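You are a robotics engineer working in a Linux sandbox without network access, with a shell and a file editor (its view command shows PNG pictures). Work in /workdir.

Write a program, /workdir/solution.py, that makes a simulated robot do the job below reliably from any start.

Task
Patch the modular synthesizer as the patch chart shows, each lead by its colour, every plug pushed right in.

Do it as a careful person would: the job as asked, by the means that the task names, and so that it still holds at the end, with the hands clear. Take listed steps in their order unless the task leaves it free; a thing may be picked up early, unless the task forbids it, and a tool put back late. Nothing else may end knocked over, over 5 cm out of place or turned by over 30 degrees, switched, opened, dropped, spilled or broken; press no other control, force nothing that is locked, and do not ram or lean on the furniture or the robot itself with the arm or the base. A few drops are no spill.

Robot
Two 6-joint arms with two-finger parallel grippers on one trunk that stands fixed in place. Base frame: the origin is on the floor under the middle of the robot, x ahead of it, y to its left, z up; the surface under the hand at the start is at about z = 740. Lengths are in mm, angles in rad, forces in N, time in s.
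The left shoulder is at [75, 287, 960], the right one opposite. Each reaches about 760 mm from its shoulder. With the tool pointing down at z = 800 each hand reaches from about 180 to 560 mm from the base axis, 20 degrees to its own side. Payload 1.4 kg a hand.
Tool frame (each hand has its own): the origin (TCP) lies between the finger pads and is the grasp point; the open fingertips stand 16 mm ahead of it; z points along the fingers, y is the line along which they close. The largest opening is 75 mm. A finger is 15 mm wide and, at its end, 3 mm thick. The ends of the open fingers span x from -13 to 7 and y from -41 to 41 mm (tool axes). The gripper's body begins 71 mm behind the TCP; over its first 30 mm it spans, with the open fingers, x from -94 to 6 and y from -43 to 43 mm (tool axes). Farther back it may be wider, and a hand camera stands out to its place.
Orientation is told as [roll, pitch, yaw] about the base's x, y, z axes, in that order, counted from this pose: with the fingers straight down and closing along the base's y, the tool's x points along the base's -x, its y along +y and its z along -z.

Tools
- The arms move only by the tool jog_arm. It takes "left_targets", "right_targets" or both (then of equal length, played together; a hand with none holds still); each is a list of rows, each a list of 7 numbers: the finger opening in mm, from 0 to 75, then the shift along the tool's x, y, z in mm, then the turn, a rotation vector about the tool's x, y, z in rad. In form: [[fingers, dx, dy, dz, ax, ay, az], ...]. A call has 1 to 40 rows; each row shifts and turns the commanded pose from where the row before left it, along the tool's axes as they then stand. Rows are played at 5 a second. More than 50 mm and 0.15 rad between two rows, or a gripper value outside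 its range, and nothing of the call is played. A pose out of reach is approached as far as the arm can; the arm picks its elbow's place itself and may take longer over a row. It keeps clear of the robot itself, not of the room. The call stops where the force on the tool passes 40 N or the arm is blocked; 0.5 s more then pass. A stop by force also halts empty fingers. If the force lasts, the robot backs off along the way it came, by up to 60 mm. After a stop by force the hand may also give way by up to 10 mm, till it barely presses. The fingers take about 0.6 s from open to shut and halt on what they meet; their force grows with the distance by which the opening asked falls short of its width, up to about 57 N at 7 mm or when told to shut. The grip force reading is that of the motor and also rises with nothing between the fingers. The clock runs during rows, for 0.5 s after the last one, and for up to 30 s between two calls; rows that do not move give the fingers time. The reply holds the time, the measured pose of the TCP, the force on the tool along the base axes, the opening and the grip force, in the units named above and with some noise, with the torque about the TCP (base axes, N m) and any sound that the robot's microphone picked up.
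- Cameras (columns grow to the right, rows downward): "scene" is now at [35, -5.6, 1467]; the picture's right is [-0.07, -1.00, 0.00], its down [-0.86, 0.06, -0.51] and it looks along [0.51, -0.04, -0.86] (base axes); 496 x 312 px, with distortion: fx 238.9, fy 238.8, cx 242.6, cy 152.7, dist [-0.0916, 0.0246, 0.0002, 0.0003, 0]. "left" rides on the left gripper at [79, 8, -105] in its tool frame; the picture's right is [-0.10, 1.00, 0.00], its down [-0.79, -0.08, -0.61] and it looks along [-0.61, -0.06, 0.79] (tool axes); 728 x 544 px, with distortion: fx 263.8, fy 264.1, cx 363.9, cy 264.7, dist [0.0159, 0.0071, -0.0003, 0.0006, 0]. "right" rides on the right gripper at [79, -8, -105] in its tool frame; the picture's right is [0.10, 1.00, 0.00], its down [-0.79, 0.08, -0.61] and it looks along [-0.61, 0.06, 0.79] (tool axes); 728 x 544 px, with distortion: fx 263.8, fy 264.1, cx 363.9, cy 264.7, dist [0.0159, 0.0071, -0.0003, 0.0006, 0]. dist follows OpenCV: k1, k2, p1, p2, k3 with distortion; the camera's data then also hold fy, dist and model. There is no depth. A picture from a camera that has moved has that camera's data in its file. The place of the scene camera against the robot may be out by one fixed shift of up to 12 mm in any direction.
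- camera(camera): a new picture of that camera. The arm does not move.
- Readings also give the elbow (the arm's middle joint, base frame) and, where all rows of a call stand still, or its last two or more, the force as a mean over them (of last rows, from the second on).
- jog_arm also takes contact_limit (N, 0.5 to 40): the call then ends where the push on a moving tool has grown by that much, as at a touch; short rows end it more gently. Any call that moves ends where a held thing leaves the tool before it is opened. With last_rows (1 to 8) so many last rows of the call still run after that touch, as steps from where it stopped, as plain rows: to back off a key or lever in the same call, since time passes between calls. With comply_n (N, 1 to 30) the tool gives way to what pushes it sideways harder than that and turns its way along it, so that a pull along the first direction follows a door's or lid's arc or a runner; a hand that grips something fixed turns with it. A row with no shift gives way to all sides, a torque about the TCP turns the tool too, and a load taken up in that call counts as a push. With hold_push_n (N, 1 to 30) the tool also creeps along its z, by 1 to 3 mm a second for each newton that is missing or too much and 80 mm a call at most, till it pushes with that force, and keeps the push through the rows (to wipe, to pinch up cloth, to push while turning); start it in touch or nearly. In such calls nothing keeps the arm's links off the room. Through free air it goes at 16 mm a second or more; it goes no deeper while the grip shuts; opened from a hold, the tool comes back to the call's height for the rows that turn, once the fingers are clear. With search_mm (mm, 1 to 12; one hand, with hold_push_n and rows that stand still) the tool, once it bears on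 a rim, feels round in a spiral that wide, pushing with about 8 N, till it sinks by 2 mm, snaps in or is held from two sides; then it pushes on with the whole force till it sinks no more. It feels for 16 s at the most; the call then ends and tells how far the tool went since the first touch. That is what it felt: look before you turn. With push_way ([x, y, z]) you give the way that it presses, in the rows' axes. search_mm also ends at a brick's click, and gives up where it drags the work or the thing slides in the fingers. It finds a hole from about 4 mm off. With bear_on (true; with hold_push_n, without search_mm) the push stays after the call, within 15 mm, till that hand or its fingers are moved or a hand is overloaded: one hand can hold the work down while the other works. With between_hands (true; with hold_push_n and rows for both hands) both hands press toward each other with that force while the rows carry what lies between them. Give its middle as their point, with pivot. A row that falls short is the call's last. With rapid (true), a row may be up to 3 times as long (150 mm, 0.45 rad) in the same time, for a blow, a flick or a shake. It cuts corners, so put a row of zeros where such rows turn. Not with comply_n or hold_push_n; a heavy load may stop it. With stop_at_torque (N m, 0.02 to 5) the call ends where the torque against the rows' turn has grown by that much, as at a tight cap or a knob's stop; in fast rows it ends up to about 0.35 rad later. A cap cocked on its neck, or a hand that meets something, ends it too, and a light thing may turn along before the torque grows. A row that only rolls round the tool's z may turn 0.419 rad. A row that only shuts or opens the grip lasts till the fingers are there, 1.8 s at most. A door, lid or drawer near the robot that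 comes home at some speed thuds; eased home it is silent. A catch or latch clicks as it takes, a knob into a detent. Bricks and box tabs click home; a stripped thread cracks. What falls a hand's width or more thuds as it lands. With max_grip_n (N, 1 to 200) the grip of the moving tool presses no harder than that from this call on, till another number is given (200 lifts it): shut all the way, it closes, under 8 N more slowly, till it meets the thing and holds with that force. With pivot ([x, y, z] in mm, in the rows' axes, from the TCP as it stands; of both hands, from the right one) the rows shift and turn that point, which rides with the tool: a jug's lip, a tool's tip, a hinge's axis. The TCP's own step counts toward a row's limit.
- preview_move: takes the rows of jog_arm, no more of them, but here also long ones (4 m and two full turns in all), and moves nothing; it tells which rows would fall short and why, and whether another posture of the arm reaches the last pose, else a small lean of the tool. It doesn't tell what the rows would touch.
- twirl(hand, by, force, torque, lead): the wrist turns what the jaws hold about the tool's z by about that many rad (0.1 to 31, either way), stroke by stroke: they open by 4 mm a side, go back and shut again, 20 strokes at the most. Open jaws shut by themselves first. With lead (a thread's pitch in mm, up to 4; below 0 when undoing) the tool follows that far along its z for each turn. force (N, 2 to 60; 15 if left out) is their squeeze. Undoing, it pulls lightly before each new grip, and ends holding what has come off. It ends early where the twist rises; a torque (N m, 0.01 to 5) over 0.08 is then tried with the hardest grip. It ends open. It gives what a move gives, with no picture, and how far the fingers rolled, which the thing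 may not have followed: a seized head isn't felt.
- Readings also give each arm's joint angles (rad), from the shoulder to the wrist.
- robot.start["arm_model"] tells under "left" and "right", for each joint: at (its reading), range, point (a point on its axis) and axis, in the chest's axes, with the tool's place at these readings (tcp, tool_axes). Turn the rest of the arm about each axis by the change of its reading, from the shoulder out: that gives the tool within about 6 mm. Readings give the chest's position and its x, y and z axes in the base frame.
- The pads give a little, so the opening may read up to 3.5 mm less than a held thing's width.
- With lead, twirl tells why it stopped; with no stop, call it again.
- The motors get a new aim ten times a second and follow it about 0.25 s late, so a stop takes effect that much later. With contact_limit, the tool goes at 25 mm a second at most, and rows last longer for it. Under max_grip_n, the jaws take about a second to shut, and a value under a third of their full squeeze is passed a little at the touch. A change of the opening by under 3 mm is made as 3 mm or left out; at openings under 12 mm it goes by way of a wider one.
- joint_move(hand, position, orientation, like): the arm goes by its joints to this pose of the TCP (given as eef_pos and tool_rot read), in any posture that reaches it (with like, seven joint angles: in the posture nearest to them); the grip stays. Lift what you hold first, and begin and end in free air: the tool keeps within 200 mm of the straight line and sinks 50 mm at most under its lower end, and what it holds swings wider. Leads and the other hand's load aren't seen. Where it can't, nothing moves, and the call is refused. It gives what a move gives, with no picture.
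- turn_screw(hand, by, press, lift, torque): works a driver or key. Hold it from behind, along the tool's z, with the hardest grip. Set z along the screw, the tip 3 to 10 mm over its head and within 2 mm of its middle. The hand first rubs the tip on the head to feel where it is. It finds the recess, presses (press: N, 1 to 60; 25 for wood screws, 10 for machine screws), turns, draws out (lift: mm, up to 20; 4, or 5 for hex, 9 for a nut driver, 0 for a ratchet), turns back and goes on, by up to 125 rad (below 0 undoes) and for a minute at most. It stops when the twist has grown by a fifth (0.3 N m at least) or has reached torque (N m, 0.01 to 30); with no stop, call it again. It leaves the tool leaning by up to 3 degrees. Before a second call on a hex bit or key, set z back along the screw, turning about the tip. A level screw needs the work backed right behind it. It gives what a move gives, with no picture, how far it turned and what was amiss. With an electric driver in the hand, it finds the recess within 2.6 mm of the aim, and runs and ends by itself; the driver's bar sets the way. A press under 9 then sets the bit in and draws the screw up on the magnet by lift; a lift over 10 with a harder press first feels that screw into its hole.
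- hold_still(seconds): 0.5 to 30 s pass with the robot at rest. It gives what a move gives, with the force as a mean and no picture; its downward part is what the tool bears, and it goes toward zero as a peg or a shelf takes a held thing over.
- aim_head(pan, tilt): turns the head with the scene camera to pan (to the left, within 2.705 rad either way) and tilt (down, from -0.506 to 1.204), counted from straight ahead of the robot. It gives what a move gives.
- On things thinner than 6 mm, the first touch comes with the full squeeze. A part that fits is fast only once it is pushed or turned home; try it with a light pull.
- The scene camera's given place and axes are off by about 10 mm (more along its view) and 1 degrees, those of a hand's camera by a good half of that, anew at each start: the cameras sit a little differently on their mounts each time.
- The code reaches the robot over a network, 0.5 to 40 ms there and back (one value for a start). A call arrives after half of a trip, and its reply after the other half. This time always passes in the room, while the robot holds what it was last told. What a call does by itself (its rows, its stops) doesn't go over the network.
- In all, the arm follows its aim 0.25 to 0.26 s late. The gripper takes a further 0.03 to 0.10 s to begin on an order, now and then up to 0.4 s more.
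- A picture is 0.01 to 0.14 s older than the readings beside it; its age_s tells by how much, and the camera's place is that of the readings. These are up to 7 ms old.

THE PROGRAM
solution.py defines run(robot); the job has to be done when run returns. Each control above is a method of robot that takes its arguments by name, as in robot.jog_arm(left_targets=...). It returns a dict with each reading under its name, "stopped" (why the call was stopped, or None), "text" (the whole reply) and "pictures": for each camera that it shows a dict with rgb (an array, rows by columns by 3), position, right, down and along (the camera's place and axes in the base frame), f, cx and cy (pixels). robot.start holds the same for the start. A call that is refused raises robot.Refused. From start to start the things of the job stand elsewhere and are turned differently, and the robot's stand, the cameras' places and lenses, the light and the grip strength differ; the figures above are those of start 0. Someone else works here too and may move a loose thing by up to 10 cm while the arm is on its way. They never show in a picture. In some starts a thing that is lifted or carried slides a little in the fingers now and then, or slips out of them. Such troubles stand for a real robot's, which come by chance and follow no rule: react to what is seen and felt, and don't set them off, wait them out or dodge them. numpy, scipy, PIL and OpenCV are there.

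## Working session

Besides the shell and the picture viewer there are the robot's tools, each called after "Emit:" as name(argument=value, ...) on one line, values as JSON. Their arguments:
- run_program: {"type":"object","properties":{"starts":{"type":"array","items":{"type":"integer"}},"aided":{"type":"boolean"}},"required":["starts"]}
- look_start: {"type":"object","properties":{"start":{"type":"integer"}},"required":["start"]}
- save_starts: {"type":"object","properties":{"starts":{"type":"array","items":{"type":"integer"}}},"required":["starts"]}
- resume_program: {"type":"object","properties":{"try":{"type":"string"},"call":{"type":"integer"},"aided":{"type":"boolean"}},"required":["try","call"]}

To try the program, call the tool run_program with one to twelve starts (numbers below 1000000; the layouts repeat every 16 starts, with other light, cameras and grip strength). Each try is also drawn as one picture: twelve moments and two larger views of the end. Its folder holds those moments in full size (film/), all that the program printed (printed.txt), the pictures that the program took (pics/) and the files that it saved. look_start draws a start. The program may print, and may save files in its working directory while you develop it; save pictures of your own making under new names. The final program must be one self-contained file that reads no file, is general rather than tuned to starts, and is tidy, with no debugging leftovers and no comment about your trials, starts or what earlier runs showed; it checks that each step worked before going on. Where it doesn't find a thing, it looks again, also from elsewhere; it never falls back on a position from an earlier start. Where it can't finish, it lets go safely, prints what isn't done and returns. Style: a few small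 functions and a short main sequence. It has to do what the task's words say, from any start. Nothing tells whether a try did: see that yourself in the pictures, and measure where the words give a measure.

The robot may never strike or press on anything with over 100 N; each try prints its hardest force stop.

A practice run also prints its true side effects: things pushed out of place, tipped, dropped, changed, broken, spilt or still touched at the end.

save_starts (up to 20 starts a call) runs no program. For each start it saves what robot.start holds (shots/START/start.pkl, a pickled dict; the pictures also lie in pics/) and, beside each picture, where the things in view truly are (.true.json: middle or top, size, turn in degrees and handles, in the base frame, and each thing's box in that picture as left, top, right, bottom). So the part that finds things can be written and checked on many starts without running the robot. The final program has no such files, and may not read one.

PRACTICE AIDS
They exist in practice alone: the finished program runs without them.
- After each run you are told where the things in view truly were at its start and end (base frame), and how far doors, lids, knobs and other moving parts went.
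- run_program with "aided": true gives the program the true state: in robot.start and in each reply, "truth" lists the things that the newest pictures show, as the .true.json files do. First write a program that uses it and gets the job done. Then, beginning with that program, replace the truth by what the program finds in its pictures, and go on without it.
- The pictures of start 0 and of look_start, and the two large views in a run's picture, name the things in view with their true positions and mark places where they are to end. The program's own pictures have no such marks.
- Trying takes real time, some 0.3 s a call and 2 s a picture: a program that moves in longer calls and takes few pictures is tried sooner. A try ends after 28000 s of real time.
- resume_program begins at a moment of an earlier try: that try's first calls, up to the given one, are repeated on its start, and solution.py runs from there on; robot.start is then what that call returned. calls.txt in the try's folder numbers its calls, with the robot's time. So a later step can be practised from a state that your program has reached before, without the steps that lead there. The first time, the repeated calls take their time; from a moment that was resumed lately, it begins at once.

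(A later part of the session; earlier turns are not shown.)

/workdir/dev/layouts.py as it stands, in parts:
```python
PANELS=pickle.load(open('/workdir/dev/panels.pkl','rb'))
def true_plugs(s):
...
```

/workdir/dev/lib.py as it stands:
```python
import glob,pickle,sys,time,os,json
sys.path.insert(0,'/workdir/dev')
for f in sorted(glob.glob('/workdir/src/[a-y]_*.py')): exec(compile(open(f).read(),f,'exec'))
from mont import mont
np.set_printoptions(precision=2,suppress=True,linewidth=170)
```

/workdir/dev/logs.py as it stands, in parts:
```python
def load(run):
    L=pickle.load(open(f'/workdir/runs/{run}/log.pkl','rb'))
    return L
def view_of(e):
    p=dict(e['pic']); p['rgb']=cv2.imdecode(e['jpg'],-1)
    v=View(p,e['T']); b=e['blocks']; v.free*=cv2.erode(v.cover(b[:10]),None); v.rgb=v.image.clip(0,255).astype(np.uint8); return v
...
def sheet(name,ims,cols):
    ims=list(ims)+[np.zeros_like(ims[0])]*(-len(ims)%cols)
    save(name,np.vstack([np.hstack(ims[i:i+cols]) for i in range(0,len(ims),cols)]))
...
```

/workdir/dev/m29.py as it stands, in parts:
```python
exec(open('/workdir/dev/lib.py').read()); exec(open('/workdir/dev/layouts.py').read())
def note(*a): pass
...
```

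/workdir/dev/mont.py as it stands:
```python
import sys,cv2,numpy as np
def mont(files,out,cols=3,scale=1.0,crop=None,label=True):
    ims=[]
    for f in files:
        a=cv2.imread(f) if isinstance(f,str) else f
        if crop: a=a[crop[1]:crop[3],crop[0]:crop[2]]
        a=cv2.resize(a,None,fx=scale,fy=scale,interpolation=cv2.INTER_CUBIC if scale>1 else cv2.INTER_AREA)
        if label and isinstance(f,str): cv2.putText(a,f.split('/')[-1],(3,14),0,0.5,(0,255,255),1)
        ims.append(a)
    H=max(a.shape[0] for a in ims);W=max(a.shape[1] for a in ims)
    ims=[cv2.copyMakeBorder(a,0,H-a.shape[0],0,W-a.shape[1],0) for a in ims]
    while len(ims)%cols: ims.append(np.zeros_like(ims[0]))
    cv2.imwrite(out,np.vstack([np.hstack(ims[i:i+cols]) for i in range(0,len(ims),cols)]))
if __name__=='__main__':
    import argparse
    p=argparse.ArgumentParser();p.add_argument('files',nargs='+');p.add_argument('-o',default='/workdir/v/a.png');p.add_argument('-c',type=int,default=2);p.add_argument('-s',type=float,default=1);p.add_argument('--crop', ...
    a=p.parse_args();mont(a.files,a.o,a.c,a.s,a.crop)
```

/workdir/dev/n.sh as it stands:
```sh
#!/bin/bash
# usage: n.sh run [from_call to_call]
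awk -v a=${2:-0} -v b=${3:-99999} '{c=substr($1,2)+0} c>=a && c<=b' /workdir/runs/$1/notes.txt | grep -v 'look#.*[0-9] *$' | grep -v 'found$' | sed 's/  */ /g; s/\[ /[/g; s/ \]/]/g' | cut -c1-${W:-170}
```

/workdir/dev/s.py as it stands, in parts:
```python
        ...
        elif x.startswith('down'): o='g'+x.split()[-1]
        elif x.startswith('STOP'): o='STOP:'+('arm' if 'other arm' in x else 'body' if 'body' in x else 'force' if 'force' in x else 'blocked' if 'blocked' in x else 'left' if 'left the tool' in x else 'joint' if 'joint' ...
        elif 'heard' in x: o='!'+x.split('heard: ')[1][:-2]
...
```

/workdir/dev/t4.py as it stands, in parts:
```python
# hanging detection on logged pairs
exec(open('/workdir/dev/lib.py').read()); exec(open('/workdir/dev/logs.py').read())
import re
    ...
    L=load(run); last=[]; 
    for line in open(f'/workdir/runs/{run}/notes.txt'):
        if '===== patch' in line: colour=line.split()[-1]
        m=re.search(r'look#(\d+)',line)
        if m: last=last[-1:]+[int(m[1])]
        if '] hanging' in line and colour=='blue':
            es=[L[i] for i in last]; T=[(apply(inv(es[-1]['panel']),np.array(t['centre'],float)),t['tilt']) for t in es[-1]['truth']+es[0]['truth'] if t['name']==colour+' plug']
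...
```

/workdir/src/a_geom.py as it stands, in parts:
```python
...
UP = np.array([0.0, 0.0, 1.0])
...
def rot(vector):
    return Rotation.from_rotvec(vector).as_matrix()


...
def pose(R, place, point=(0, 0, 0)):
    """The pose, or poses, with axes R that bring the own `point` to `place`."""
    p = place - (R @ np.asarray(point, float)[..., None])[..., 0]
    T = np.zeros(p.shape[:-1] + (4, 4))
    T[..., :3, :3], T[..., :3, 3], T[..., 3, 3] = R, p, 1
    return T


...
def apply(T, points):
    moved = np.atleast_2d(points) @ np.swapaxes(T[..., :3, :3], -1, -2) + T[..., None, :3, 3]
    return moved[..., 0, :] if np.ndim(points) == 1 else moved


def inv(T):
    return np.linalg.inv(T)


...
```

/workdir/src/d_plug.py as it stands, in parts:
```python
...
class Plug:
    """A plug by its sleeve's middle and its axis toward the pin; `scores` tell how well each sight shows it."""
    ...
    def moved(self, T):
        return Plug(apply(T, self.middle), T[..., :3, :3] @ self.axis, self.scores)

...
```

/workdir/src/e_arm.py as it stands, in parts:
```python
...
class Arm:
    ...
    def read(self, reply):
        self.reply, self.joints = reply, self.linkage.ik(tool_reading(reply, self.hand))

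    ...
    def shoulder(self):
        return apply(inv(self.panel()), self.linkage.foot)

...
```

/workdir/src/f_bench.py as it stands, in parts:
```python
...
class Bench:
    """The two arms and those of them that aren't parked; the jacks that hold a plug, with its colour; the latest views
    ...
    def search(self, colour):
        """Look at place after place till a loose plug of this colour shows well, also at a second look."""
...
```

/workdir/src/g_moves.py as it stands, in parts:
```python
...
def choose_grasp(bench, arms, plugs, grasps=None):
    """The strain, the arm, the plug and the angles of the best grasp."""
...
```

```bash
cd /workdir && grep -n 'look#' runs/032_start4/notes.txt | awk -F'[][]' '{split($2,a," "); if (a[1]>=410 && a[1]<=445) print}' | cut -c1-120; grep 'look#' runs/032_start5/notes.txt | awk -F'[][]' '{split($2,a," "); if (a[1]>=245 && a[1]<=262) print}' | cut -c1-120; ls runs/032_start4 runs/032_start4/film; sed -n 415,425p runs/032_start4/calls.txt | cut -c1-200
```

```text
333:[411 1069s]   look#116 r (156, 163, 4) [ 0.1 -0.  -0.2 -0.8 -0.6  0.6] 2 
334:[413 1070s]   look#117 r (159, 163, 4) [ 0.1  0.  -0.2 -0.9 -0.1  0.4] 1 
337:[415 1072s]   look#118 r (130, 135, 5) [ 0.  -0.  -0.1 -0.7 -0.7  0.7] 1 
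340:[417 1075s]   look#119 r (135, 142, 5) [ 0.1 -0.   0.2 -0.2  0.9  0.3] 2 
344:[419 1080s]   look#120 r (96, 135, 0) [-0.1  0.   0.   0.9 -1.4  0.1] 1 
348:[427 1103s]   look#121 r (158, 163, 4) [ 0.1 -0.   0.1 -0.5  1.1  0.5] 2 
349:[429 1105s]   look#122 r (129, 135, 5) [ 0.  -0.  -0.2 -0.9 -0.8  0.5] 1 
353:[431 1109s]   look#123 r (102, 142, 0) [-0.   0.1 -0.   1.4  0.1  0.2] 1 
357:[439 1133s]   look#124 r (159, 163, 4) [ 0.  -0.1  0.2 -0.   0.9  0.4] 2 
358:[441 1134s]   look#125 r (159, 164, 4) [ 0.  -0.   0.2 -0.4  0.6  0.5] 1 
362:[443 1140s]   look#126 r (99, 131, 1) [-0.1  0.1  0.   0.4 -1.8  0.1] 2 
[249 655s]   look#65 r (136, 143, 6) [-0.  -0.1 -0.   0.7 -0.5  0.9] 1 
[251 656s]   look#66 r (129, 135, 6) [ 0.  -0.1 -0.1  0.3 -0.4  0.9] 1 
[253 661s]   look#67 r (134, 170, 1) [0.1 0.2 0.2 1.6 0.3 0.3] 2 
[255 665s]   look#68 r (130, 135, 5) [ 0.1 -0.   0.2 -0.4  0.8  0.9] 2 
[257 666s]   look#69 r (129, 135, 5) [ 0.  -0.1 -0.1 -0.6 -0.5  1. ] 1 
[259 671s]   look#70 r (130, 173, 1) [-0.1 -0.1 -0.   1.   0.5  0.6] 2 
runs/032_start4:
calls.txt
film
film.png
log.pkl
notes.txt
pics
printed.txt
solution.py
states.pkl

runs/032_start4/film:
00_0s.png
01_53s.png
02_112s.png
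03_190s.png
04_306s.png
05_485s.png
06_790s.png
07_974s.png
08_1202s.png
09_1490s.png
10_1839s.png
11_2155s.png
415 1072.2 s camera
416 1074.9 s jog_arm
417 1074.9 s camera
418 1080.3 s jog_arm
419 1080.4 s camera
420 1084.5 s jog_arm
421 1086.8 s jog_arm
422 1090.6 s jog_arm
423 1092.5 s jog_arm
424 1094.3 s jog_arm
425 1099.8 s jog_arm
```

```bash
cd /workdir && python - <<'E'
exec(open('/workdir/dev/lib.py').read()); exec(open('/workdir/dev/logs.py').read())
A=load('032_start4');B=load('032_start5')
ims=[]
for L,i in((A,118),(A,119),(A,120),(B,66),(B,67),(B,70)):
    im=view_of(L[i]).rgb[::-1,::-1].copy(); im=cv2.resize(im,None,fx=.75,fy=.75,interpolation=cv2.INTER_AREA); cv2.putText(im,str(i),(4,20),0,0.7,(255,255,0),2); ims.append(im)
sheet('a.png',ims,3)
E
```

```text
(no output)
```

View /workdir/v/a.png

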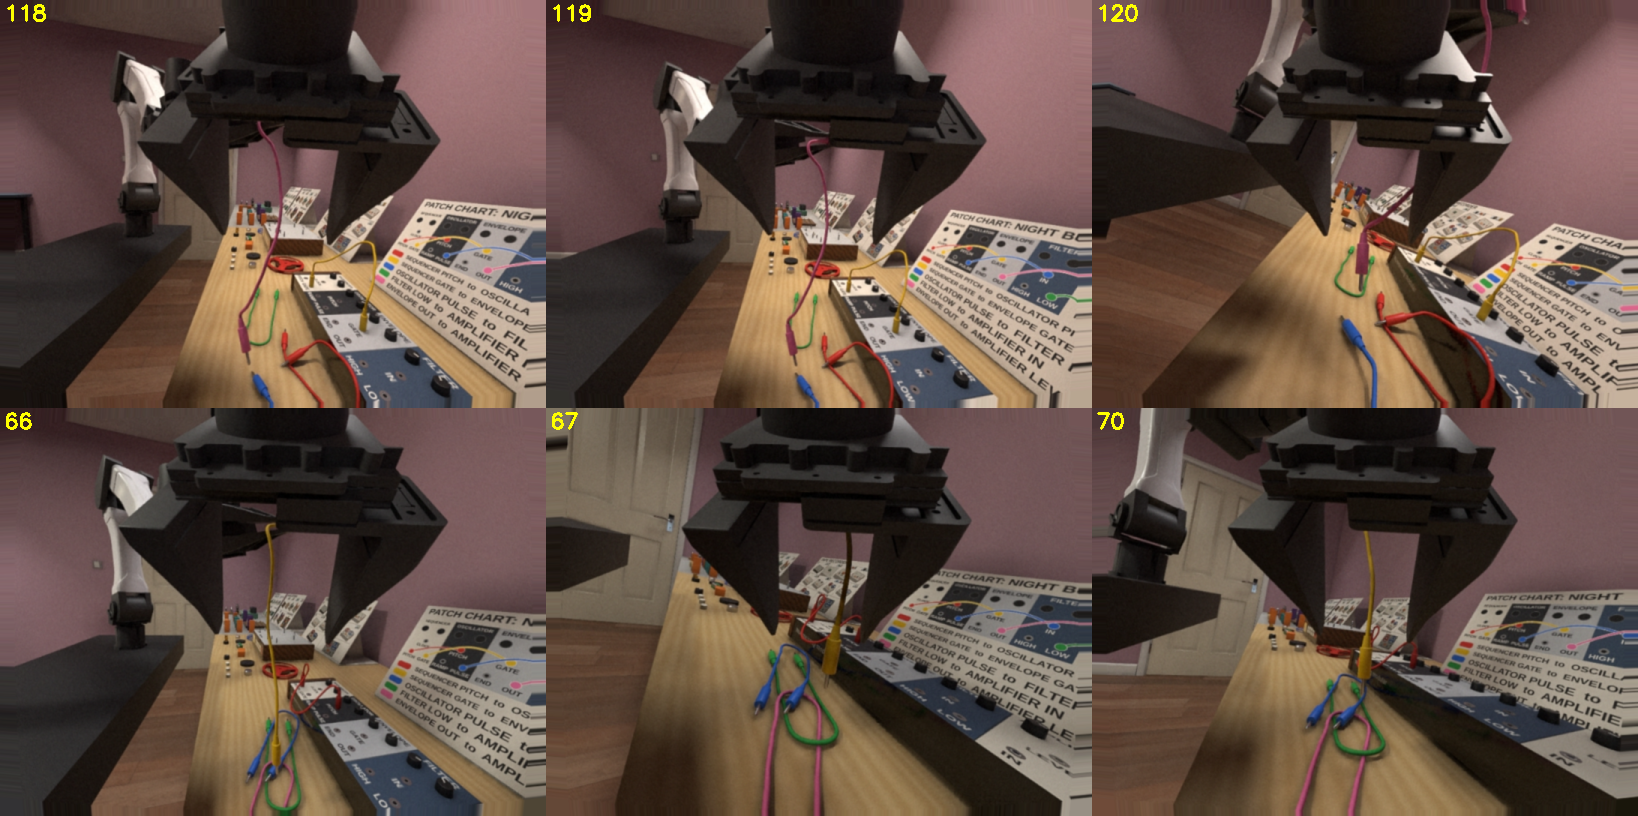

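```bash
cd /workdir && cat > dev/m30.py <<'E'
exec(open('/workdir/dev/lib.py').read()); exec(open('/workdir/dev/logs.py').read())
import re
np.set_printoptions(precision=0,suppress=True)
for s in (0,2,4,5,9,11):
    run=f'032_start{s}'; L=load(run); last={}; prev=''
    lines=open(f'/workdir/runs/{run}/notes.txt').read().split('\n')
    for k,l in enumerate(lines):
        if 'STOP' in l and ('other arm' in l or 'body' in l) and 'STOP' not in prev:
            print(s,l.split(']')[0],l.split("STOP")[1][:6],l[l.index('stopped'):][:90] if 'stopped' in l else l[:150],l[l.rindex('['):]); print('     ',prev[prev.index(']')+1:][:130])
        if 'look#' not in l: prev=l
E
python dev/m30.py | head -70
```

```text
0 [316 901s  ['r'] [316 901s]   STOP ['r'] ['right hand out of reach, approached as far as the arm can: row 12 (row 12: the arm would meet the other arm; short by 4.0 mm [  76  -11  208   65  167 -103]
       grasp right P([-161.8 -11.7 130.6] [ 72 -70  2] [55 55 23]) [60. 54.  0.]
0 [356 986s  ['l'] [356 986s]   STOP ['l'] ['left hand out of reach, approached as far as the arm can: row 13 (row 13: the arm would meet the other arm; short by 4.0 mm  [-82  11 182  91 140  46]
       grasp left P([-184.7  81.9  67.7] [24 97 0] [67 68]) [ 60. -66.   0.]
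0 [519 1424s  ['l'] [519 1424s]   STOP ['l'] ['left hand out of reach, approached as far as the arm can: row 14 (row 14: the arm would meet the other arm; short by 7.0 mm [-67  29 166 102 166  22]
       grasp left P([-178.9  40.8  -1.3] [-22 86 -46] [75 75]) [ 60. -72.   0.]
0 [524 1434s  ['l'] [524 1434s]   STOP ['l'] ["left hand out of reach, approached as far as the arm can: row 23 (row 23: the arm would meet the robot's body; short by 3.0 [-99  15 258 -50 107 -40]
       grasp left P([-176.  40.5  6.7] [ 4 -18 -98] [68 46]) [ 60. 114.   0.]
0 [529 1447s  ['l'] [529 1447s]   STOP ['l'] ["left hand out of reach, approached as far as the arm can: row 25 (row 25: the arm would meet the robot's body; short by 5.0 [-98  15 263 -57 108 -33]
       grasp left P([-177.8  49.8  8. ] [  3  -9 -100] [66 68]) [ 60. 120.   0.]
2 [150 360s  ['r'] [150 360s]   STOP ['r'] ['right hand out of reach, approached as far as the arm can: row 17 (row 17: the arm would meet the other arm; short by 4.0 mm [ 90  -3 245  -1 154 -38]
       grasp right P([-208.5  31.2  21.7] [ 4 -40 -92] [83 83 61]) [60. 30.  0.]
2 [209 529s  ['r'] [209 529s]   STOP ['r'] ['right hand out of reach, approached as far as the arm can: row 16 (row 16: the arm would meet the other arm; short by 8.0 mm [ 89 -17 227  23 182 -98]
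       grasp right P([-90.1 93.3 83.5] [ 53 -83 15] [21 55 54]) [60. 78.  0.]
2 [241 640s  ['r'] [241 640s]   STOP ['r'] ['right hand out of reach, approached as far as the arm can: row 16 (row 16: the arm would meet the other arm; short by 8.0 mm [  88  -16  235   14  173 -100]
       grasp right P([-75.6 128.3 63.7] [ 51 -85 12] [55 54]) [60. 84.  0.]
2 [250 657s  ['r'] [250 657s]   STOP ['r'] ['right hand out of reach, approached as far as the arm can: row 16 (row 16: the arm would meet the other arm; short by 4.0 mm [  87  -12  232   12  174 -113]
       grasp right P([-86.4 103.1 77.2] [ 71 -71  6] [53 53 19]) [60. 78.  0.]
2 [286 774s  ['r'] [286 774s]   STOP ['r'] ['right hand out of reach, approached as far as the arm can: row 16 (row 16: the arm would meet the other arm; short by 4.0 mm [  87  -12  233   13  171 -111]
       grasp right P([-70.7 142.6 56.9] [ 59 -80 11] [51 50 7]) [60. 84.  0.]
2 [291 783s  ['r'] [291 783s]   STOP ['r'] ['right hand out of reach, approached as far as the arm can: row 15 (row 15: the arm would meet the other arm; short by 4.0 mm [  94  -29  237   35  190 -109]
       grasp right P([-145.4 -22.3 128.2] [ 71 -70  1] [57 56]) [60. 60.  0.]
2 [296 788s  ['r'] [296 788s]   STOP ['r'] ['right hand out of reach, approached as far as the arm can: row 1 (row 1: the arm would meet the other arm; short by 5.0 mm a [  95  -29  237   34  191 -109]
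       strain 1165.6
2 [298 790s  ['r'] [298 790s]   STOP ['r'] ['right hand out of reach, approached as far as the arm can: row 1 (row 1: the arm would meet the other arm; short by 5.0 mm a [  95  -28  237   34  191 -109]
       strain 205.3
2 [341 912s  ['r'] [341 912s]   STOP ['r'] ['right hand out of reach, approached as far as the arm can: row 13 (row 13: the arm would meet the other arm; short by 6.0 mm [ 79   6 221  23 152 -41]
       grasp right P([-157.7  91.5 -33.3] [ 0 -42 -91] [26 87 86]) [60. 48.  0.]
2 [407 1098s  ['l'] [407 1098s]   STOP ['l'] ['left hand out of reach, approached as far as the arm can: row 13 (row 13: the arm would meet the other arm; short by 12.0 m [-86 -12 234  17 165  39]
       grasp left P([-210.9  17.6  19.4] [ 20 51 -84] [49 48]) [ 60. -54.   0.]
2 [537 1440s  ['r'] [537 1440s]   STOP ['r'] ['right hand out of reach, approached as far as the arm can: row 16 (row 16: the arm would meet the other arm; short by 8.0 m [ 67  11 184  86 152  13]
       grasp right P([-160.2  33.8  10.5] [ 13 25 -96] [58 57 37]) [ 60. -90.   0.]
2 [542 1448s  ['r'] [542 1448s]   STOP ['r'] ['right hand out of reach, approached as far as the arm can: row 15 (row 15: the arm would meet the other arm; short by 10.0  [ 68  10 183  81 153  18]
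       grasp right P([-152.2  71.3 -17.6] [ 14 33 -93] [51 46]) [ 60. -84.   0.]
2 [578 1558s  ['r'] [578 1558s]   STOP ['r'] ['right hand out of reach, approached as far as the arm can: row 13 (row 13: the arm would meet the other arm; short by 13.0  [ 83  -7 205  55 160 -78]
       grasp right P([-149.4  53.5  21.7] [ 57 -79 -22] [82 82]) [60. 54.  0.]
2 [589 1578s  ['r'] [589 1578s]   STOP ['r'] ['right hand out of reach, approached as far as the arm can: row 13 (row 13: the arm would meet the other arm; short by 10.0  [ 78   1 189  87 159 -77]
       grasp right P([-167.2  4.3  60.5] [ 44 -90 -2] [87 85]) [60. 54.  0.]
2 [594 1587s  ['r'] [594 1587s]   STOP ['r'] ['right hand out of reach, approached as far as the arm can: row 13 (row 13: the arm would meet the other arm; short by 13.0  [ 85  -8 205  60 165 -78]
       grasp right P([-160.6  30.2  37.8] [ 56 -80 -21] [91 92]) [60. 54.  0.]
2 [630 1702s  ['r'] [630 1702s]   STOP ['r'] ['right hand out of reach, approached as far as the arm can: row 12 (row 12: the arm would meet the other arm; short by 9.0 m [ 77  -2 189  86 148 -70]
       grasp right P([-185.  63.  60.5] [ 49 -87 -7] [76 74]) [60. 48.  0.]
2 [635 1710s  ['r'] [635 1710s]   STOP ['r'] ['right hand out of reach, approached as far as the arm can: row 12 (row 12: the arm would meet the other arm; short by 5.0 m [ 76   6 174  99 149 -74]
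       grasp right P([-186.4  50.5  67.9] [ 46 -89 -1] [74 72]) [60. 48.  0.]
4 [46 122s  ['l'] [46 122s]   STOP ['l'] ['left hand out of reach, approached as far as the arm can: row 7 (row 7: the arm would meet the other arm; short by 8.0 mm and [-102  -16  214   56  114  -37]
       down P([ 1.7 1.3 13.5] [ 75 -21 -63] [27 23 60]) gap 9.4
4 [170 463s  ['l'] [170 463s]   STOP ['l'] ['left hand out of reach, approached as far as the arm can: row 13 (row 13: the arm would meet the other arm; short by 9.0 mm  [-80  -1 221  29 150  28]
       grasp left P([-186.5  16.  32.5] [ -4 47 -88] [91 91]) [ 60. -42.   0.]
4 [183 491s  ['l'] [183 491s]   STOP ['l'] ['left hand out of reach, approached as far as the arm can: row 9 (row 9: the arm would meet the other arm; short by 4.0 mm an [-87  21 222   5 147  29]
       down P([ 0.7 1.4 10.6] [87 0 50] [27 27 75]) gap 0.0
4 [188 496s  ['l'] [188 496s]   STOP ['l'] ['left hand out of reach, approached as far as the arm can: row 1 (row 1: the arm would meet the other arm; short by 9.0 mm an [-87  20 222   5 147  29]
       grasp left P([-149.5 -41.1  26.1] [ -1 11 -99] [56 52]) [ 60. -36.   0.]
4 [193 499s  ['l'] [193 499s]   STOP ['l'] ['left hand out of reach, approached as far as the arm can: row 1 (row 1: the arm would meet the other arm; short by 9.0 mm an [-87  20 222   5 147  29]
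       grasp left P([-166.1 -23.4  35.4] [ -6 12 -99] [73 73]) [ 60. -18.   0.]
4 [201 520s  ['r'] [201 520s]   STOP ['r'] ['right hand out of reach, approached as far as the arm can: row 22 (row 22: the arm would meet the other arm; short by 11.0 m [ 70  17 172  96 164  17]
       ===== patch red
4 [327 854s  ['r'] [327 854s]   STOP ['r'] ['right hand out of reach, approached as far as the arm can: row 1 (row 1: the arm would meet the other arm; short by 6.0 mm a [ 82  28 240 -50 155 -14]
             true [ 10.6 -11.6  28.9] tilt 7 est 10
4 [690 1921s  ['l'] [690 1921s]   STOP ['l'] ['left hand out of reach, approached as far as the arm can: row 14 (row 14: the arm would meet the other arm; short by 9.0 mm [-66  26 169  92 162  27]
       grasp left P([-132.6  18.4  4.5] [-28 85 -45] [75 75]) [ 60. -66.   0.]
4 [735 2050s  ['l'] [735 2050s]   STOP ['l'] ['left hand out of reach, approached as far as the arm can: row 12 (row 12: the arm would meet the other arm; short by 10.0 m [-78  -1 215  51 151  97]
       grasp left P([-156.7  47.1  17.8] [69 71 -9] [90 92]) [ 60. -36.   0.]
4 [754 2092s  ['l'] [754 2092s]   STOP ['l'] ['left hand out of reach, approached as far as the arm can: row 11 (row 11: the arm would meet the other arm; short by 5.0 mm [-74   0 203  69 156  98]
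       grasp left P([-173.5  63.8  35.5] [66 75 0] [93 91]) [ 60. -36.   0.]
5 [52 131s  ['l'] [52 131s]   STOP ['l'] ['left hand out of reach, approached as far as the arm can: row 16 (row 16: the arm would meet the other arm; short by 10.0 mm  [-69  20 180  84 153 -27]
       grasp left P([-173.  37.8  3.8] [ 2 -35 -93] [50 57 50]) [60. 60.  0.]
5 [59 144s  ['l'] [59 144s]   STOP ['l'] ['left hand out of reach, approached as far as the arm can: row 15 (row 15: the arm would meet the other arm; short by 10.0 mm  [-69  15 189  71 154  -9]
       grasp left P([-165.9  24.7  -4.3] [ -1 -26 -97] [50 53 45]) [60. 66.  0.]
5 [66 156s  ['l'] [66 156s]   STOP ['l'] ['left hand out of reach, approached as far as the arm can: row 16 (row 16: the arm would meet the other arm; short by 9.0 mm a [-70  14 189  70 152 -29]
       grasp left P([-167.9  34.4  6.5] [ 7 -47 -88] [49 49 48]) [60. 66.  0.]
```

```bash
cd /workdir && cat > dev/m31.py <<'E'
exec(open('/workdir/dev/lib.py').read()); exec(open('/workdir/dev/logs.py').read())
import re
ims=[]
for s in (0,2,4,5,9,11):
    run=f'032_start{s}'; L=load(run); fresh=None; n=0
    for l in open(f'/workdir/runs/{run}/notes.txt'):
        if '===== patch' in l: colour=l.split()[-1]; fresh='T'; n=n+1 if 'pc' in dir() and pc==(s,colour) else 0; pc=(s,colour)
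        if '] grasp' in l and fresh=='T': ang=l[l.rindex('['):].strip()
        if '] release' in l: fresh='S'+l.split()[-1]
        m=re.search(r'look#(\d+)',l)
        if m: i=int(m[1])
        if '] hanging' in l and fresh:
            e=L[i]; T=[(apply(inv(e['panel']),np.array(t['centre'],float)),t['tilt']) for t in e['truth'] if t['name']==colour+' plug']
            T=sorted(T,key=lambda t:t[0][2])
            print(len(ims),s,colour,n,fresh,ang if fresh=='T' else '',e['hand'][0],[(t[0].round().astype(int).tolist(),t[1]) for t in T]); fresh=None
            im=view_of(e).rgb[::-1,::-1][100:,230:500].copy(); im=cv2.resize(cv2.convertScaleAbs(im,alpha=1.3),None,fx=.6,fy=.6,interpolation=cv2.INTER_AREA); cv2.putText(im,f'{len(ims)}{colour[0]}',(4,16),0,0.55,(255,255,0),2); ims.append(im)
sheet('a.png',ims[:33],11); sheet('b.png',ims[33:],11)
E
python dev/m31.py | sed 's/, / /g; s/  */ /g'
```

```text
0 0 red 0 T [60. 0. 0.] l [([-167 72 31] 7) ([-145 18 320] 103)]
1 0 red 2 T [90. 0. 0.] r [([-202 14 55] 36) ([-162 28 317] 101)]
2 0 red 2 S0.9 l [([-181 98 77] 31) ([-154 30 315] 105)]
3 0 yellow 0 T [60. 0. 0.] r [([-180 -29 24] 7) ([-166 22 319] 102)]
4 0 pink 2 T [90. 0. 0.] l [([-187 77 27] 7) ([-152 35 312] 104)]
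5 0 green 0 T [ 90. 0. 180.] r [([-185 24 -7] 6) ([-167 23 321] 166)]
6 0 green 0 S0.7 l [([-214 57 25] 14) ([-157 31 318] 103)]
7 0 green 1 T [90. 0. 0.] l [([-166 93 40] 36) ([-151 30 313] 100)]
8 0 green 2 T [90. 0. 0.] l [([-189 48 34] 36) ([-154 35 309] 98)]
9 2 blue 0 T [135. 6. 0.] l [([-152 60 8] 2) ([-131 38 320] 136)]
10 2 blue 2 T [90. 0. 0.] l [([-163 98 18] 16) ([-133 34 313] 101)]
11 2 blue 2 S0.9 r [([-217 -4 46] 27) ([-144 35 318] 101)]
12 2 red 0 T [ 90. 0. 180.] l [([-91 96 12] 25) ([-129 45 319] 149)]
13 2 red 0 S0.6 r [([-193 -19 46] 42) ([-144 44 314] 102)]
14 2 red 1 T [60. 0. 0.] r [([-169 1 57] 39) ([-136 41 318] 102)]
15 2 red 2 T [60. -6. 0.] r [([-154 -19 60] 30) ([-133 33 318] 103)]
16 2 yellow 0 T [60. 0. 0.] r [([-165 19 31] 7) ([-136 38 313] 102)]
17 2 yellow 1 T [90. 0. 0.] r [([-179 -27 32] 44) ([-151 37 312] 99)]
18 2 yellow 1 S1.0 l [([-190 109 68] 22) ([-135 48 322] 106)]
19 2 pink 0 T [60. 0. 0.] l [([-145 95 27] 6) ([-128 34 320] 105)]
20 2 green 0 T [95. 0. 0.] r [([-159 13 23] 7) ([-140 40 314] 105)]
21 2 green 1 T [60. 0. 0.] r [([-156 1 59] 62) ([-138 44 320] 102)]
22 2 green 2 T [90. 0. 0.] r [([-177 43 69] 57) ([-145 40 316] 99)]
23 4 blue 0 T [130. 6. -12.] l [([-160 28 -1] 5) ([-142 2 309] 132)]
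24 4 blue 0 S0.9 r [([-193 -33 52] 15) ([-139 4 324] 102)]
25 4 blue 1 T [90. 0. 0.] l [([-144 73 34] 29) ([-142 -6 314] 104)]
26 4 blue 2 T [90. 0. 0.] l [([-184 19 32] 33) ([-146 2 313] 97)]
27 4 red 0 T [95. 0. 0.] l [([-138 147 140] 4) ([-140 11 318] 103)]
28 4 red 2 T [95. 0. 0.] r [([-159 -65 41] 27) ([-135 2 313] 86)]
29 4 yellow 0 T [60. 0. 0.] r [([-158 -16 38] 8) ([-138 -2 325] 103)]
30 4 pink 0 T [105. 0. 0.] l [([-125 63 12] 26) ([-143 1 316] 112)]
31 4 pink 0 S1.0 r [([-181 -74 42] 40) ([-142 0 321] 103)]
32 4 pink 1 T [ 90. 0. 180.] l [([-148 -61 16] 30) ([-144 -12 313] 150)]
33 4 pink 1 S0.7 r [([-186 -36 39] 26) ([-140 -2 319] 102)]
34 4 pink 2 T [60. 0. 0.] l [([-152 72 69] 45) ([-138 8 325] 104)]
35 4 green 0 T [60. 0. 0.] r [([-162 -59 21] 6) ([-138 -4 320] 103)]
36 4 green 1 T [105. -15. 0.] l [([-143 55 32] 7) ([-150 -3 313] 102)]
37 4 green 2 T [90. 0. 0.] l [([-160 74 38] 51) ([-153 8 311] 95)]
38 5 blue 0 T [125. 12. -24.] l [([-168 43 -3] 7) ([-141 12 306] 131)]
39 5 red 0 T [105. 0. -12.] l [([-49 -47 14] 49) ([-140 8 309] 141)]
40 5 red 1 T [60. 0. 0.] l [([-144 33 35] 29) ([-130 15 323] 99)]
41 5 yellow 0 T [60. 0. 0.] r [([-171 -48 33] 7) ([-148 10 323] 104)]
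42 5 pink 0 T [60. 0. 0.] l [([-164 72 25] 6) ([-140 12 319] 103)]
43 5 green 0 T [60. -6. 0.] r [([-169 -41 27] 6) ([-142 7 324] 102)]
44 5 green 1 T [60. 0. 0.] l [([-135 59 62] 5) ([-134 13 315] 101)]
45 9 red 0 T [60. 0. 0.] l [([-163 -22 48] 7) ([-135 -74 335] 99)]
46 9 yellow 0 T [60. 0. 0.] r [([-143 -125 31] 7) ([-133 -61 318] 103)]
47 9 yellow 1 T [100. 0. 0.] r [([-174 -63 45] 12) ([-138 -61 315] 100)]
48 9 pink 0 T [60. 0. 0.] l [([-189 6 28] 7) ([-158 -50 321] 103)]
49 9 green 0 T [60. 0. 0.] r [([-155 -116 15] 6) ([-139 -63 312] 104)]
50 11 blue 0 T [100. 12. -12.] l [([-164 96 15] 7) ([-144 37 315] 109)]
51 11 blue 0 S0.9 r [([-200 2 32] 25) ([-147 52 315] 102)]
52 11 red 0 T [ 90. 0. 180.] l [([-167 29 4] 7) ([-148 35 319] 159)]
53 11 red 0 S0.7 r [([-200 14 29] 17) ([-141 47 317] 102)]
54 11 red 1 T [60. 0. 0.] r [([-177 29 39] 17) ([-138 43 325] 103)]
55 11 yellow 0 T [60. 0. 0.] r [([-152 -19 30] 7) ([-137 45 318] 102)]
56 11 yellow 1 T [105. -30. 0.] l [([-136 100 79] 19) ([-143 44 318] 106)]
57 11 pink 0 T [60. 0. 0.] l [([-167 94 31] 7) ([-145 36 324] 103)]
58 11 green 0 T [90. 0. 0.] r [([-124 11 22] 24) ([-138 47 310] 102)]
59 11 green 1 T [110. 0. 0.] l [([-124 87 71] 24) ([-151 48 315] 115)]
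60 11 green 1 S1.0 r [([-184 22 66] 26) ([-137 44 315] 102)]
```

View /workdir/v/a.png

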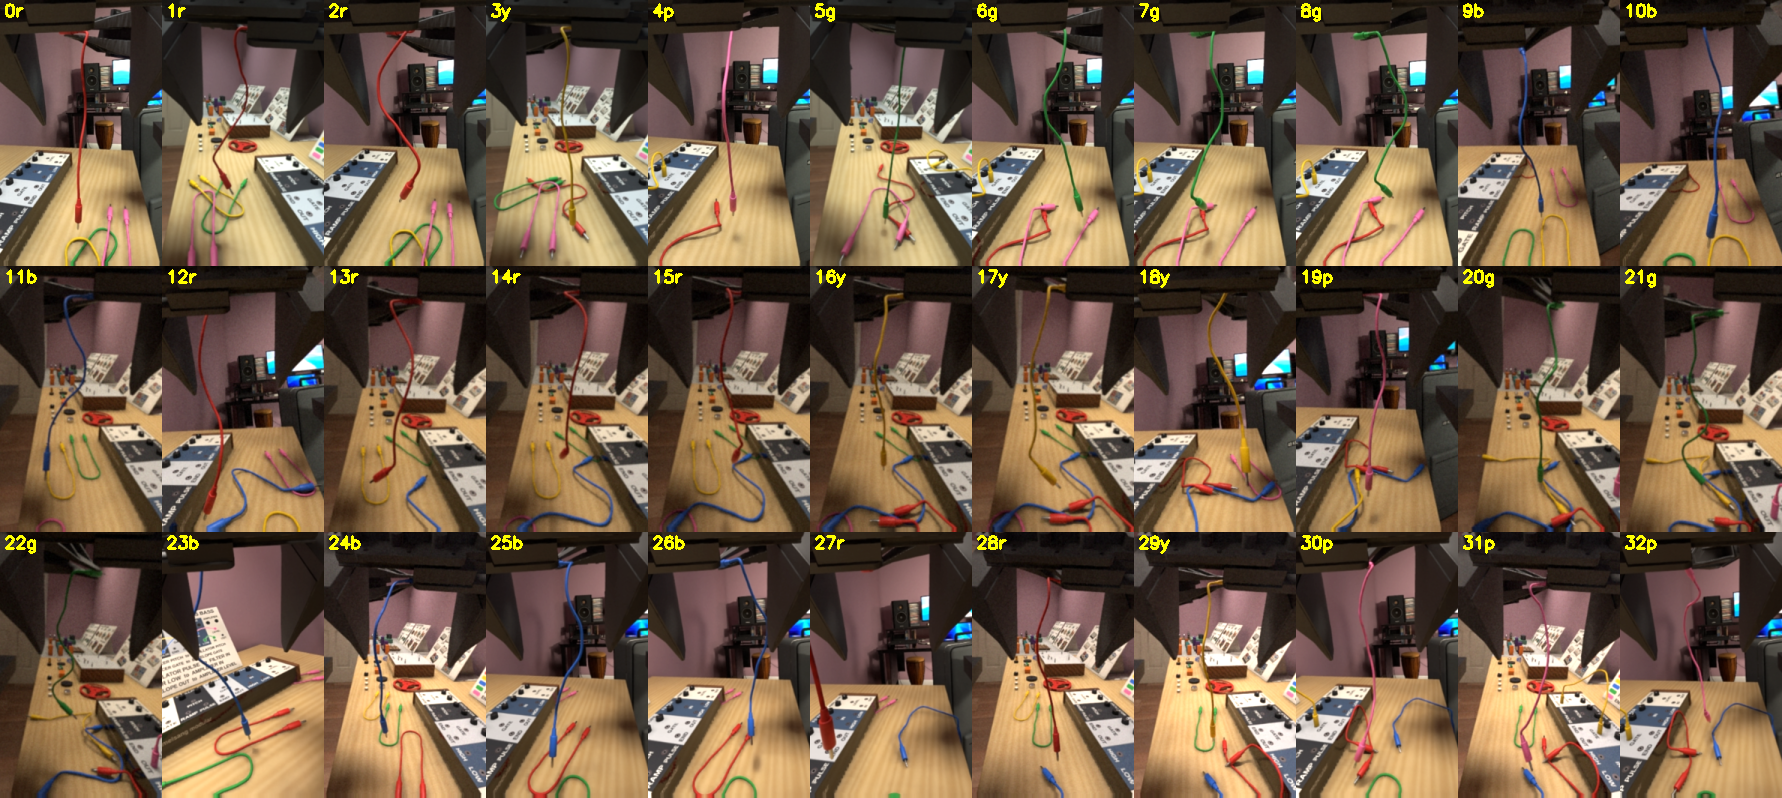

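```bash
cd /workdir && W=150 dev/n.sh 032_start0 29 45; W=150 dev/n.sh 032_start9 133 198 | grep -v again | tail -32; W=170 dev/n.sh 032_start0 224 278 | head -24
```

```text
[29 70s] ===== patch blue
[31 73s] found P([124.3 -34.6 -44.5] [-1 -100 0] [87]) P([166.2 -37.6 -44.5] [-1 -100 0] [86])
[33 77s] again P([162.4 -38.6 -41.5] [-3 -100 0] [87 85]) P([123.2 -34.3 -43.7] [-2 -100 0] [85 82])
[33 77s] strain 47.8
[38 102s] shoved 5 [-18.2 -0.3 16.2]
[42 115s] slid [0. 0. 0.]
[44 118s] found P([124.3 -34.5 -44.5] [-2 -100 0] [88]) P([166.4 -37.4 -44.5] [-2 -100 0] [86])
[150 472s] strain 80.4
[155 497s] shoved 5 [-15.8 -3.1 13.4]
[156 500s] shoved 7 [-18.2 -3.3 13.7]
[157 503s] shoved 9 [-19.5 -3.5 14.2]
[158 506s] shoved 11 [-20.6 -3.5 15.6]
[159 509s] shoved 13 [-24.6 -4.4 15.7]
[160 512s] shoved 15 [-27.7 -4.8 16.7]
[163 522s] look#41 r (162, 162, 9) [-0.1 0.1 1.4 11.3 -4.9 -0.7] 1 SLID
[163 522s] slid [-14.5 -10.5 -6.5]
[165 524s] found P([146.3 -56. -44.5] [-19 -98 0] [89])
[167 527s] strain 80.1
[172 550s] shoved 5 [-16.6 -1.3 13.4]
[173 552s] shoved 7 [-16.6 -1.4 13.6]
[174 555s] shoved 9 [-18.4 -1.6 14.9]
[175 558s] shoved 11 [-19.8 -1.8 15.5]
[176 561s] shoved 13 [-23.1 -2.1 16.2]
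[179 572s] look#44 r (162, 162, 9) [-0. -0. 0.7 7.2 -3.5 -0.3] 0 SLID
[179 572s] slid [-21.7 -15.6 -9.6]
[181 573s] found P([150.7 -54. -44.5] [-16 -99 0] [88]) P([111. -44.5 -44.5] [-12 -99 0] [51])
[183 576s] strain 52.1
[188 601s] shoved 5 [-15.2 1.4 8.9]
[189 604s] shoved 7 [-16.3 1.5 9.9]
[190 606s] shoved 9 [-18.2 0.9 10.]
[191 609s] shoved 11 [-22.1 0.5 11.1]
[192 613s] shoved 13 [-24.5 0.1 11.2]
[193 616s] shoved 15 [-27. -0.4 12.1]
[194 620s] shoved 17 [-28. -0.2 11.8]
[195 623s] STOP ['r'] ['stopped in row 11 (right hand): the arm was blocked (hand on something outside); the commanded pose is now the measured one'] 
[195 623s] shoved 19 [-27.3 5.1 13.5]
[198 635s] look#47 r (164, 166, 9) [-0.1 0. 2.1 16.7 -6.4 -0.3] 1 SLID
[198 635s] slid [-38.1 -25.7 -13.3]
[198 635s] ===== patch red
[224 693s] down P([-1.7 -0.1 12.] [87 0 50] [27 26 26 88]) gap 9.6
[224 693s] ===== plug_in red
[224 693s] plan 0.0 [('right', 5), ('left', 0)]
[228 703s] stereo P([-1.7 -0. 12.] [87 0 50] []) P([-0.2 -2. 10.9] [94 1 33] [12 81])
[228 703s] true [-0.1 2.6 0.3] tilt 19 est 31
[228 703s] stereo P([-0.6 -0. 12.3] [87 0 50] []) P([1.5 1.9 12.6] [88 -2 47] [72 70])
[228 703s] true [0.3 2. 0.4] tilt 21 est 22
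[231 712s] look#61 r (53, 126, 1) [-0.7 -0.1 0.2 1.4 -3.5 0.9] 19 UNPLACED
[231 712s] true [2.7 -2.5 0.] tilt 1 est 2
[231 712s] held P([1. 1.9 12.3] [88 1 47] [72]) strain 0.0
[240 725s] trail [-7.6 -0.1 -1.1] [-3.9 -0.1 -1.] [-0.6 0.1 -0.8] [2.7 0.2 -0.8] [5.2 -0.1 -0.7]
[242 728s] look#62 r (54, 123, 1) [-0.8 -0.2 0.1 1.2 -3.3 0.2] 18 UNPLACED
[242 728s] true [2. -2.7 -0.3] tilt 2 est 0
[242 728s] held P([1. 1.8 12.3] [88 1 47] [70]) strain 0.0
[249 740s] trail [-10.3 -0.4 -1.2] [-5.6 -0.3 -0.9] [0.1 0. -0.9] [4.5 0. -0.9] [8.7 0.3 -0.7]
[251 743s] look#63 r (51, 101, 0) [-0.8 -0.1 0.1 0.9 -3.3 0.4] 17 UNPLACED
[251 743s] true [1.9 -2.5 0.] tilt 1 est 0
[251 743s] held P([1.1 1.9 12.4] [88 1 47] [70]) strain 0.0
[259 755s] trail [-9.6 -1.2 -1.6] [-4.4 -1. -1.1] [-0.4 -1.5 -1.] [3.6 -1.2 -1.] [8.7 -1.1 -1.]
[261 758s] look#64 r (51, 123, 1) [-0.7 -0.1 0. 1.3 -3.6 0.1] 19 UNPLACED
[261 758s] true [2.7 -3.1 -0.4] tilt 2 est 1
[261 758s] held P([1. 1.9 12.3] [88 1 47] [66]) strain 0.0
[270 772s] trail [-9.2 2.1 -1.4] [-3.2 2. -1.] [0.8 1.8 -0.7] [4. 2.3 -0.7] [8.2 1.5 -0.7]
[278 804s] ===== patch red
```

```bash
cd /workdir && cat dev/t3.py dev/layouts.py; python dev/layouts.py | cut -c1-200 | head -40
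```

```text
exec(open('/workdir/dev/lib.py').read()); exec(open('/workdir/dev/layouts.py').read())
def note(*a): pass
class R: start=pickle.load(open('/workdir/shots/0/start.pkl','rb'))
b=Bench(R)
for s in range(16):
    P=PANELS[s].copy(); P[2,3]=790; b.plugged={}
    for a in b.arms: a.given_panel=P; a.joints=a.parked
    print(s,end=' ')
    for c in CHART:
        if c in true_plugs(s):
            st,arm,plug,ang=choose_grasp(b,b.arms,[Plug(m,ax,[.9,.9]).moved(inv(P)) for m,ax in true_plugs(s)[c]]); print(f'{c[0]}{st:.0f}'+arm.hand[0]+('*' if ang[0]==60 and ang[2]==0 else ''),end=' ')
        (f,j),(g,k)=choose_jacks(b,c); goal=seating(f,READY,j,b.boxes())[0]; W=waiting(b,g,goal)
        print(f'{f.hand[0]}{j}-{k} w{g.room(W,f.solve(goal)):.0f}',end=' | '); b.plugged.update({x:c for x in CHART[c]})
    print()
PANELS=pickle.load(open('/workdir/dev/panels.pkl','rb'))
def true_plugs(s):
    out={}
    st,r,p=pickle.load(open(glob.glob(f'/workdir/runs/01[45]_start{s}/log.pkl')[0],'rb'))
    for t in st['truth']+p['truth']:
        if t['name'].endswith(' plug'):
            h=np.radians(t['yaw']+90); a=np.array([np.cos(h),np.sin(h),0]); c=np.array(t['centre'])+2*a; c[2]=745.5
            L=out.setdefault(t['name'].split()[0],[])
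            if all(np.linalg.norm(c-x[0])>5 for x in L): L.append((c,a))
    if s==15: out['blue']=[(np.array([690,-185,745.5]),np.array([0,-1.,0]))]
    for k,L in out.items():
        if len(L)==1: c,a=L[0]; L.append((c+42*np.cross(a,UP),a))
    return outTraceback (most recent call last):
  File "/workdir/dev/layouts.py", line 1, in <module>
    PANELS=pickle.load(open('/workdir/dev/panels.pkl','rb'))
           ^^^^^^
NameError: name 'pickle' is not defined. Did you forget to import 'pickle'?
```

```bash
cd /workdir && cat > dev/m32.py <<'E'
exec(open('/workdir/dev/lib.py').read()); exec(open('/workdir/dev/layouts.py').read())
def note(*a): pass
np.set_printoptions(precision=0,suppress=True)
class R: start=pickle.load(open('/workdir/shots/0/start.pkl','rb'))
b=Bench(R)
for s in range(16):
    P=PANELS[s].copy(); P[2,3]=790; b.plugged={}
    for a in b.arms: a.given_panel=P; a.joints=a.parked
    pl=[Plug(m,ax,[.9,.9]).moved(inv(P)) for m,ax in true_plugs(s)['blue']]
    st,arm,plug,ang=choose_grasp(b,b.arms,pl)
    print(s,P[:2,3],round(np.degrees(np.arctan2(P[1,0],P[0,0]))),[(p.middle[:2].round().tolist(),round(np.degrees(np.arctan2(p.axis[1],p.axis[0])))) for p in pl],f'{st:.0f}',arm.hand[0],ang, 'sh',[a.shoulder()[:2].round().tolist() for a in b.arms])
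    if s in (9,6):
        for x in (80,95,110,125,145):
            print('   x',x,end=': ')
            for y in (-280,-200,-120,-40,40,120,200,280):
                print('/'.join('%2.0f'%min(99,choose_grasp(b,b.arms,[Plug(np.array([x,y,-44.5]),np.array([np.cos(h),np.sin(h),0]),[.9,.9])])[0]) for h in (-1.57,1.57)),end='  ')
            print()
E
python dev/m32.py
```

```text
0 [536. -40.] -1 [([165.0, -43.0], -94), ([123.0, -40.0], -94)] 16 r [125.  18.   0.] sh [[-482.0, 332.0], [-471.0, -268.0]]
1 [526. -86.] 0 [([153.0, -76.0], -68), ([114.0, -91.0], -68)] 3 r [120.  18. -36.] sh [[-466.0, 386.0], [-466.0, -214.0]]
2 [494. -38.] 0 [([184.0, -115.0], -118), ([147.0, -96.0], -118)] 1 r [115.  12.   0.] sh [[-434.0, 338.0], [-434.0, -262.0]]
3 [525.  36.] 2 [([26.0, -269.0], -75), ([-11.0, -280.0], -76)] 0 r [95.  0.  0.] sh [[-455.0, 280.0], [-476.0, -320.0]]
4 [539.   2.] 0 [([143.0, -188.0], -115), ([105.0, -170.0], -115)] 0 r [130.   0. -24.] sh [[-479.0, 298.0], [-479.0, -302.0]]
5 [525. -19.] 0 [([156.0, -180.0], -91), ([114.0, -179.0], -91)] 1 r [135.   6. -24.] sh [[-465.0, 319.0], [-465.0, -281.0]]
6 [538. 114.] 2 [([145.0, -138.0], -84), ([104.0, -141.0], -84)] 51 r [130.  18. -36.] sh [[-469.0, 207.0], [-495.0, -392.0]]
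   x 80:  1/ 0  74/70  85/80  96/80  80/80  81/86  52/57   0/ 0  
   x 95:  0/ 0  32/37  91/82  75/76  60/60  58/59  32/32   0/ 0  
   x 110:  0/ 1  17/14  86/81  48/47  25/25  23/23  11/11   1/ 1  
   x 125:  0/ 2   4/ 4  53/50  21/22   7/ 7   4/ 5   1/ 0   1/ 1  
   x 145:  1/ 1   4/ 2  53/52  11/11   4/ 4   1/ 2   2/ 0   3/ 3  
7 [538.  17.] 2 [([141.0, -215.0], -103), ([100.0, -205.0], -103)] 0 r [130.   6. -24.] sh [[-465.0, 303.0], [-491.0, -296.0]]
8 [540. -41.] -5 [([147.0, -7.0], -85), ([105.0, -11.0], -85)] 27 r [135.  18. -12.] sh [[-508.0, 298.0], [-456.0, -300.0]]
9 [562.  62.] 0 [([130.0, -72.0], -104), ([89.0, -62.0], -104)] 81 r [ 45.  18. 180.] sh [[-502.0, 238.0], [-502.0, -362.0]]
   x 80:  1/ 0  76/70  99/99  83/80  89/85  80/83  80/83   1/ 1  
   x 95:  0/ 1  38/37  99/83  82/81  99/92  91/81  42/47   0/ 0  
   x 110:  1/ 1  17/14  90/89  87/87  87/95  60/61  26/22   1/ 0  
   x 125:  0/ 0   4/ 4  47/46  99/99  64/64  27/30   4/ 4   1/ 1  
   x 145:  2/ 2   4/ 2  47/46  99/99  90/91  15/15   2/ 4   3/ 3  
10 [527.  36.] -5 [([179.0, -164.0], -76), ([138.0, -174.0], -76)] 0 r [130.   6. -24.] sh [[-488.0, 222.0], [-436.0, -376.0]]
11 [513. -44.] -2 [([172.0, -190.0], -76), ([132.0, -201.0], -76)] 0 r [100.  12. -12.] sh [[-467.0, 324.0], [-441.0, -275.0]]
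12 [545.  15.] 3 [([137.0, -140.0], -92), ([95.0, -139.0], -92)] 12 r [125.  12. -36.] sh [[-469.0, 310.0], [-501.0, -289.0]]
13 [525. -30.] -2 [([172.0, -45.0], -88), ([130.0, -47.0], -88)] 5 r [125.  18.   0.] sh [[-476.0, 314.0], [-455.0, -286.0]]
14 [487. 326.] 50 [([163.0, -105.0], -91), ([122.0, -105.0], -91)] 0 l [115.   6. 180.] sh [[-294.0, 310.0], [-754.0, -75.0]]
15 [541.  29.] 4 [([134.0, -224.0], -94), ([92.0, -221.0], -94)] 0 r [130.   6. -36.] sh [[-461.0, 304.0], [-503.0, -295.0]]
```

```bash
cd /workdir && cat > dev/m33.py <<'E'
exec(open('/workdir/dev/lib.py').read()); exec(open('/workdir/dev/layouts.py').read())
def note(*a): pass
np.set_printoptions(precision=0,suppress=True)
class R: start=pickle.load(open('/workdir/shots/0/start.pkl','rb'))
b=Bench(R)
for s in (0,6,8,9,12):
    print(s,end=': ')
    for dr,dl in ((0,0),(25,0),(50,0),(75,0),(100,0),(25,25),(45,45),(75,25),(70,70)):
        P=PANELS[s].copy(); P[2,3]=790; P=P@pose(rot(-UP*(dr-dl)/370),np.array([-(dr+dl)/2,0,0]))
        for a in b.arms: a.given_panel=P; a.joints=a.parked
        pl=[Plug(m,ax,[.9,.9]).moved(inv(P)) for m,ax in true_plugs(s)['blue']]
        st,arm,plug,ang=choose_grasp(b,b.arms,pl)
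        print(f'{dr},{dl}:{st:.0f}{arm.hand[0]}({ang[0]:.0f},{ang[1]:.0f},{ang[2]:.0f})',end=' ')
    print()
E
python dev/m33.py
```

```text
0: 0,0:16r(125,18,0) 25,0:3r(125,12,-12) 50,0:2r(125,12,-12) 75,0:0r(135,0,-24) 100,0:0r(135,0,-24) 25,25:3r(125,12,-12) 45,45:2r(125,12,-12) 75,25:0r(135,0,-24) 70,70:0r(135,0,-24) 
6: 0,0:51r(130,18,-36) 25,0:17r(130,6,-36) 50,0:0r(130,6,-36) 75,0:0r(130,6,-36) 100,0:0r(130,6,-36) 25,25:15r(130,6,-36) 45,45:0r(130,6,-36) 75,25:0r(130,6,-36) 70,70:0r(130,6,-36) 
8: 0,0:27r(135,18,-12) 25,0:5r(125,18,-24) 50,0:1r(135,0,-24) 75,0:0r(135,0,-24) 100,0:0r(135,0,-24) 25,25:4r(125,12,-12) 45,45:2r(125,12,-12) 75,25:0r(135,0,-24) 70,70:0r(135,0,-24) 
9: 0,0:81r(45,18,180) 25,0:74r(135,18,-12) 50,0:31r(135,18,-12) 75,0:4r(130,18,0) 100,0:3r(135,6,-12) 25,25:83r(135,18,-12) 45,45:28r(140,12,0) 75,25:4r(130,18,0) 70,70:4r(130,18,0) 
12: 0,0:12r(125,12,-36) 25,0:2r(125,12,-36) 50,0:0r(125,6,-24) 75,0:0r(125,6,-24) 100,0:0r(125,6,-24) 25,25:1r(125,12,-36) 45,45:0r(125,6,-24) 75,25:0r(125,6,-24) 70,70:0r(125,6,-24) 
```

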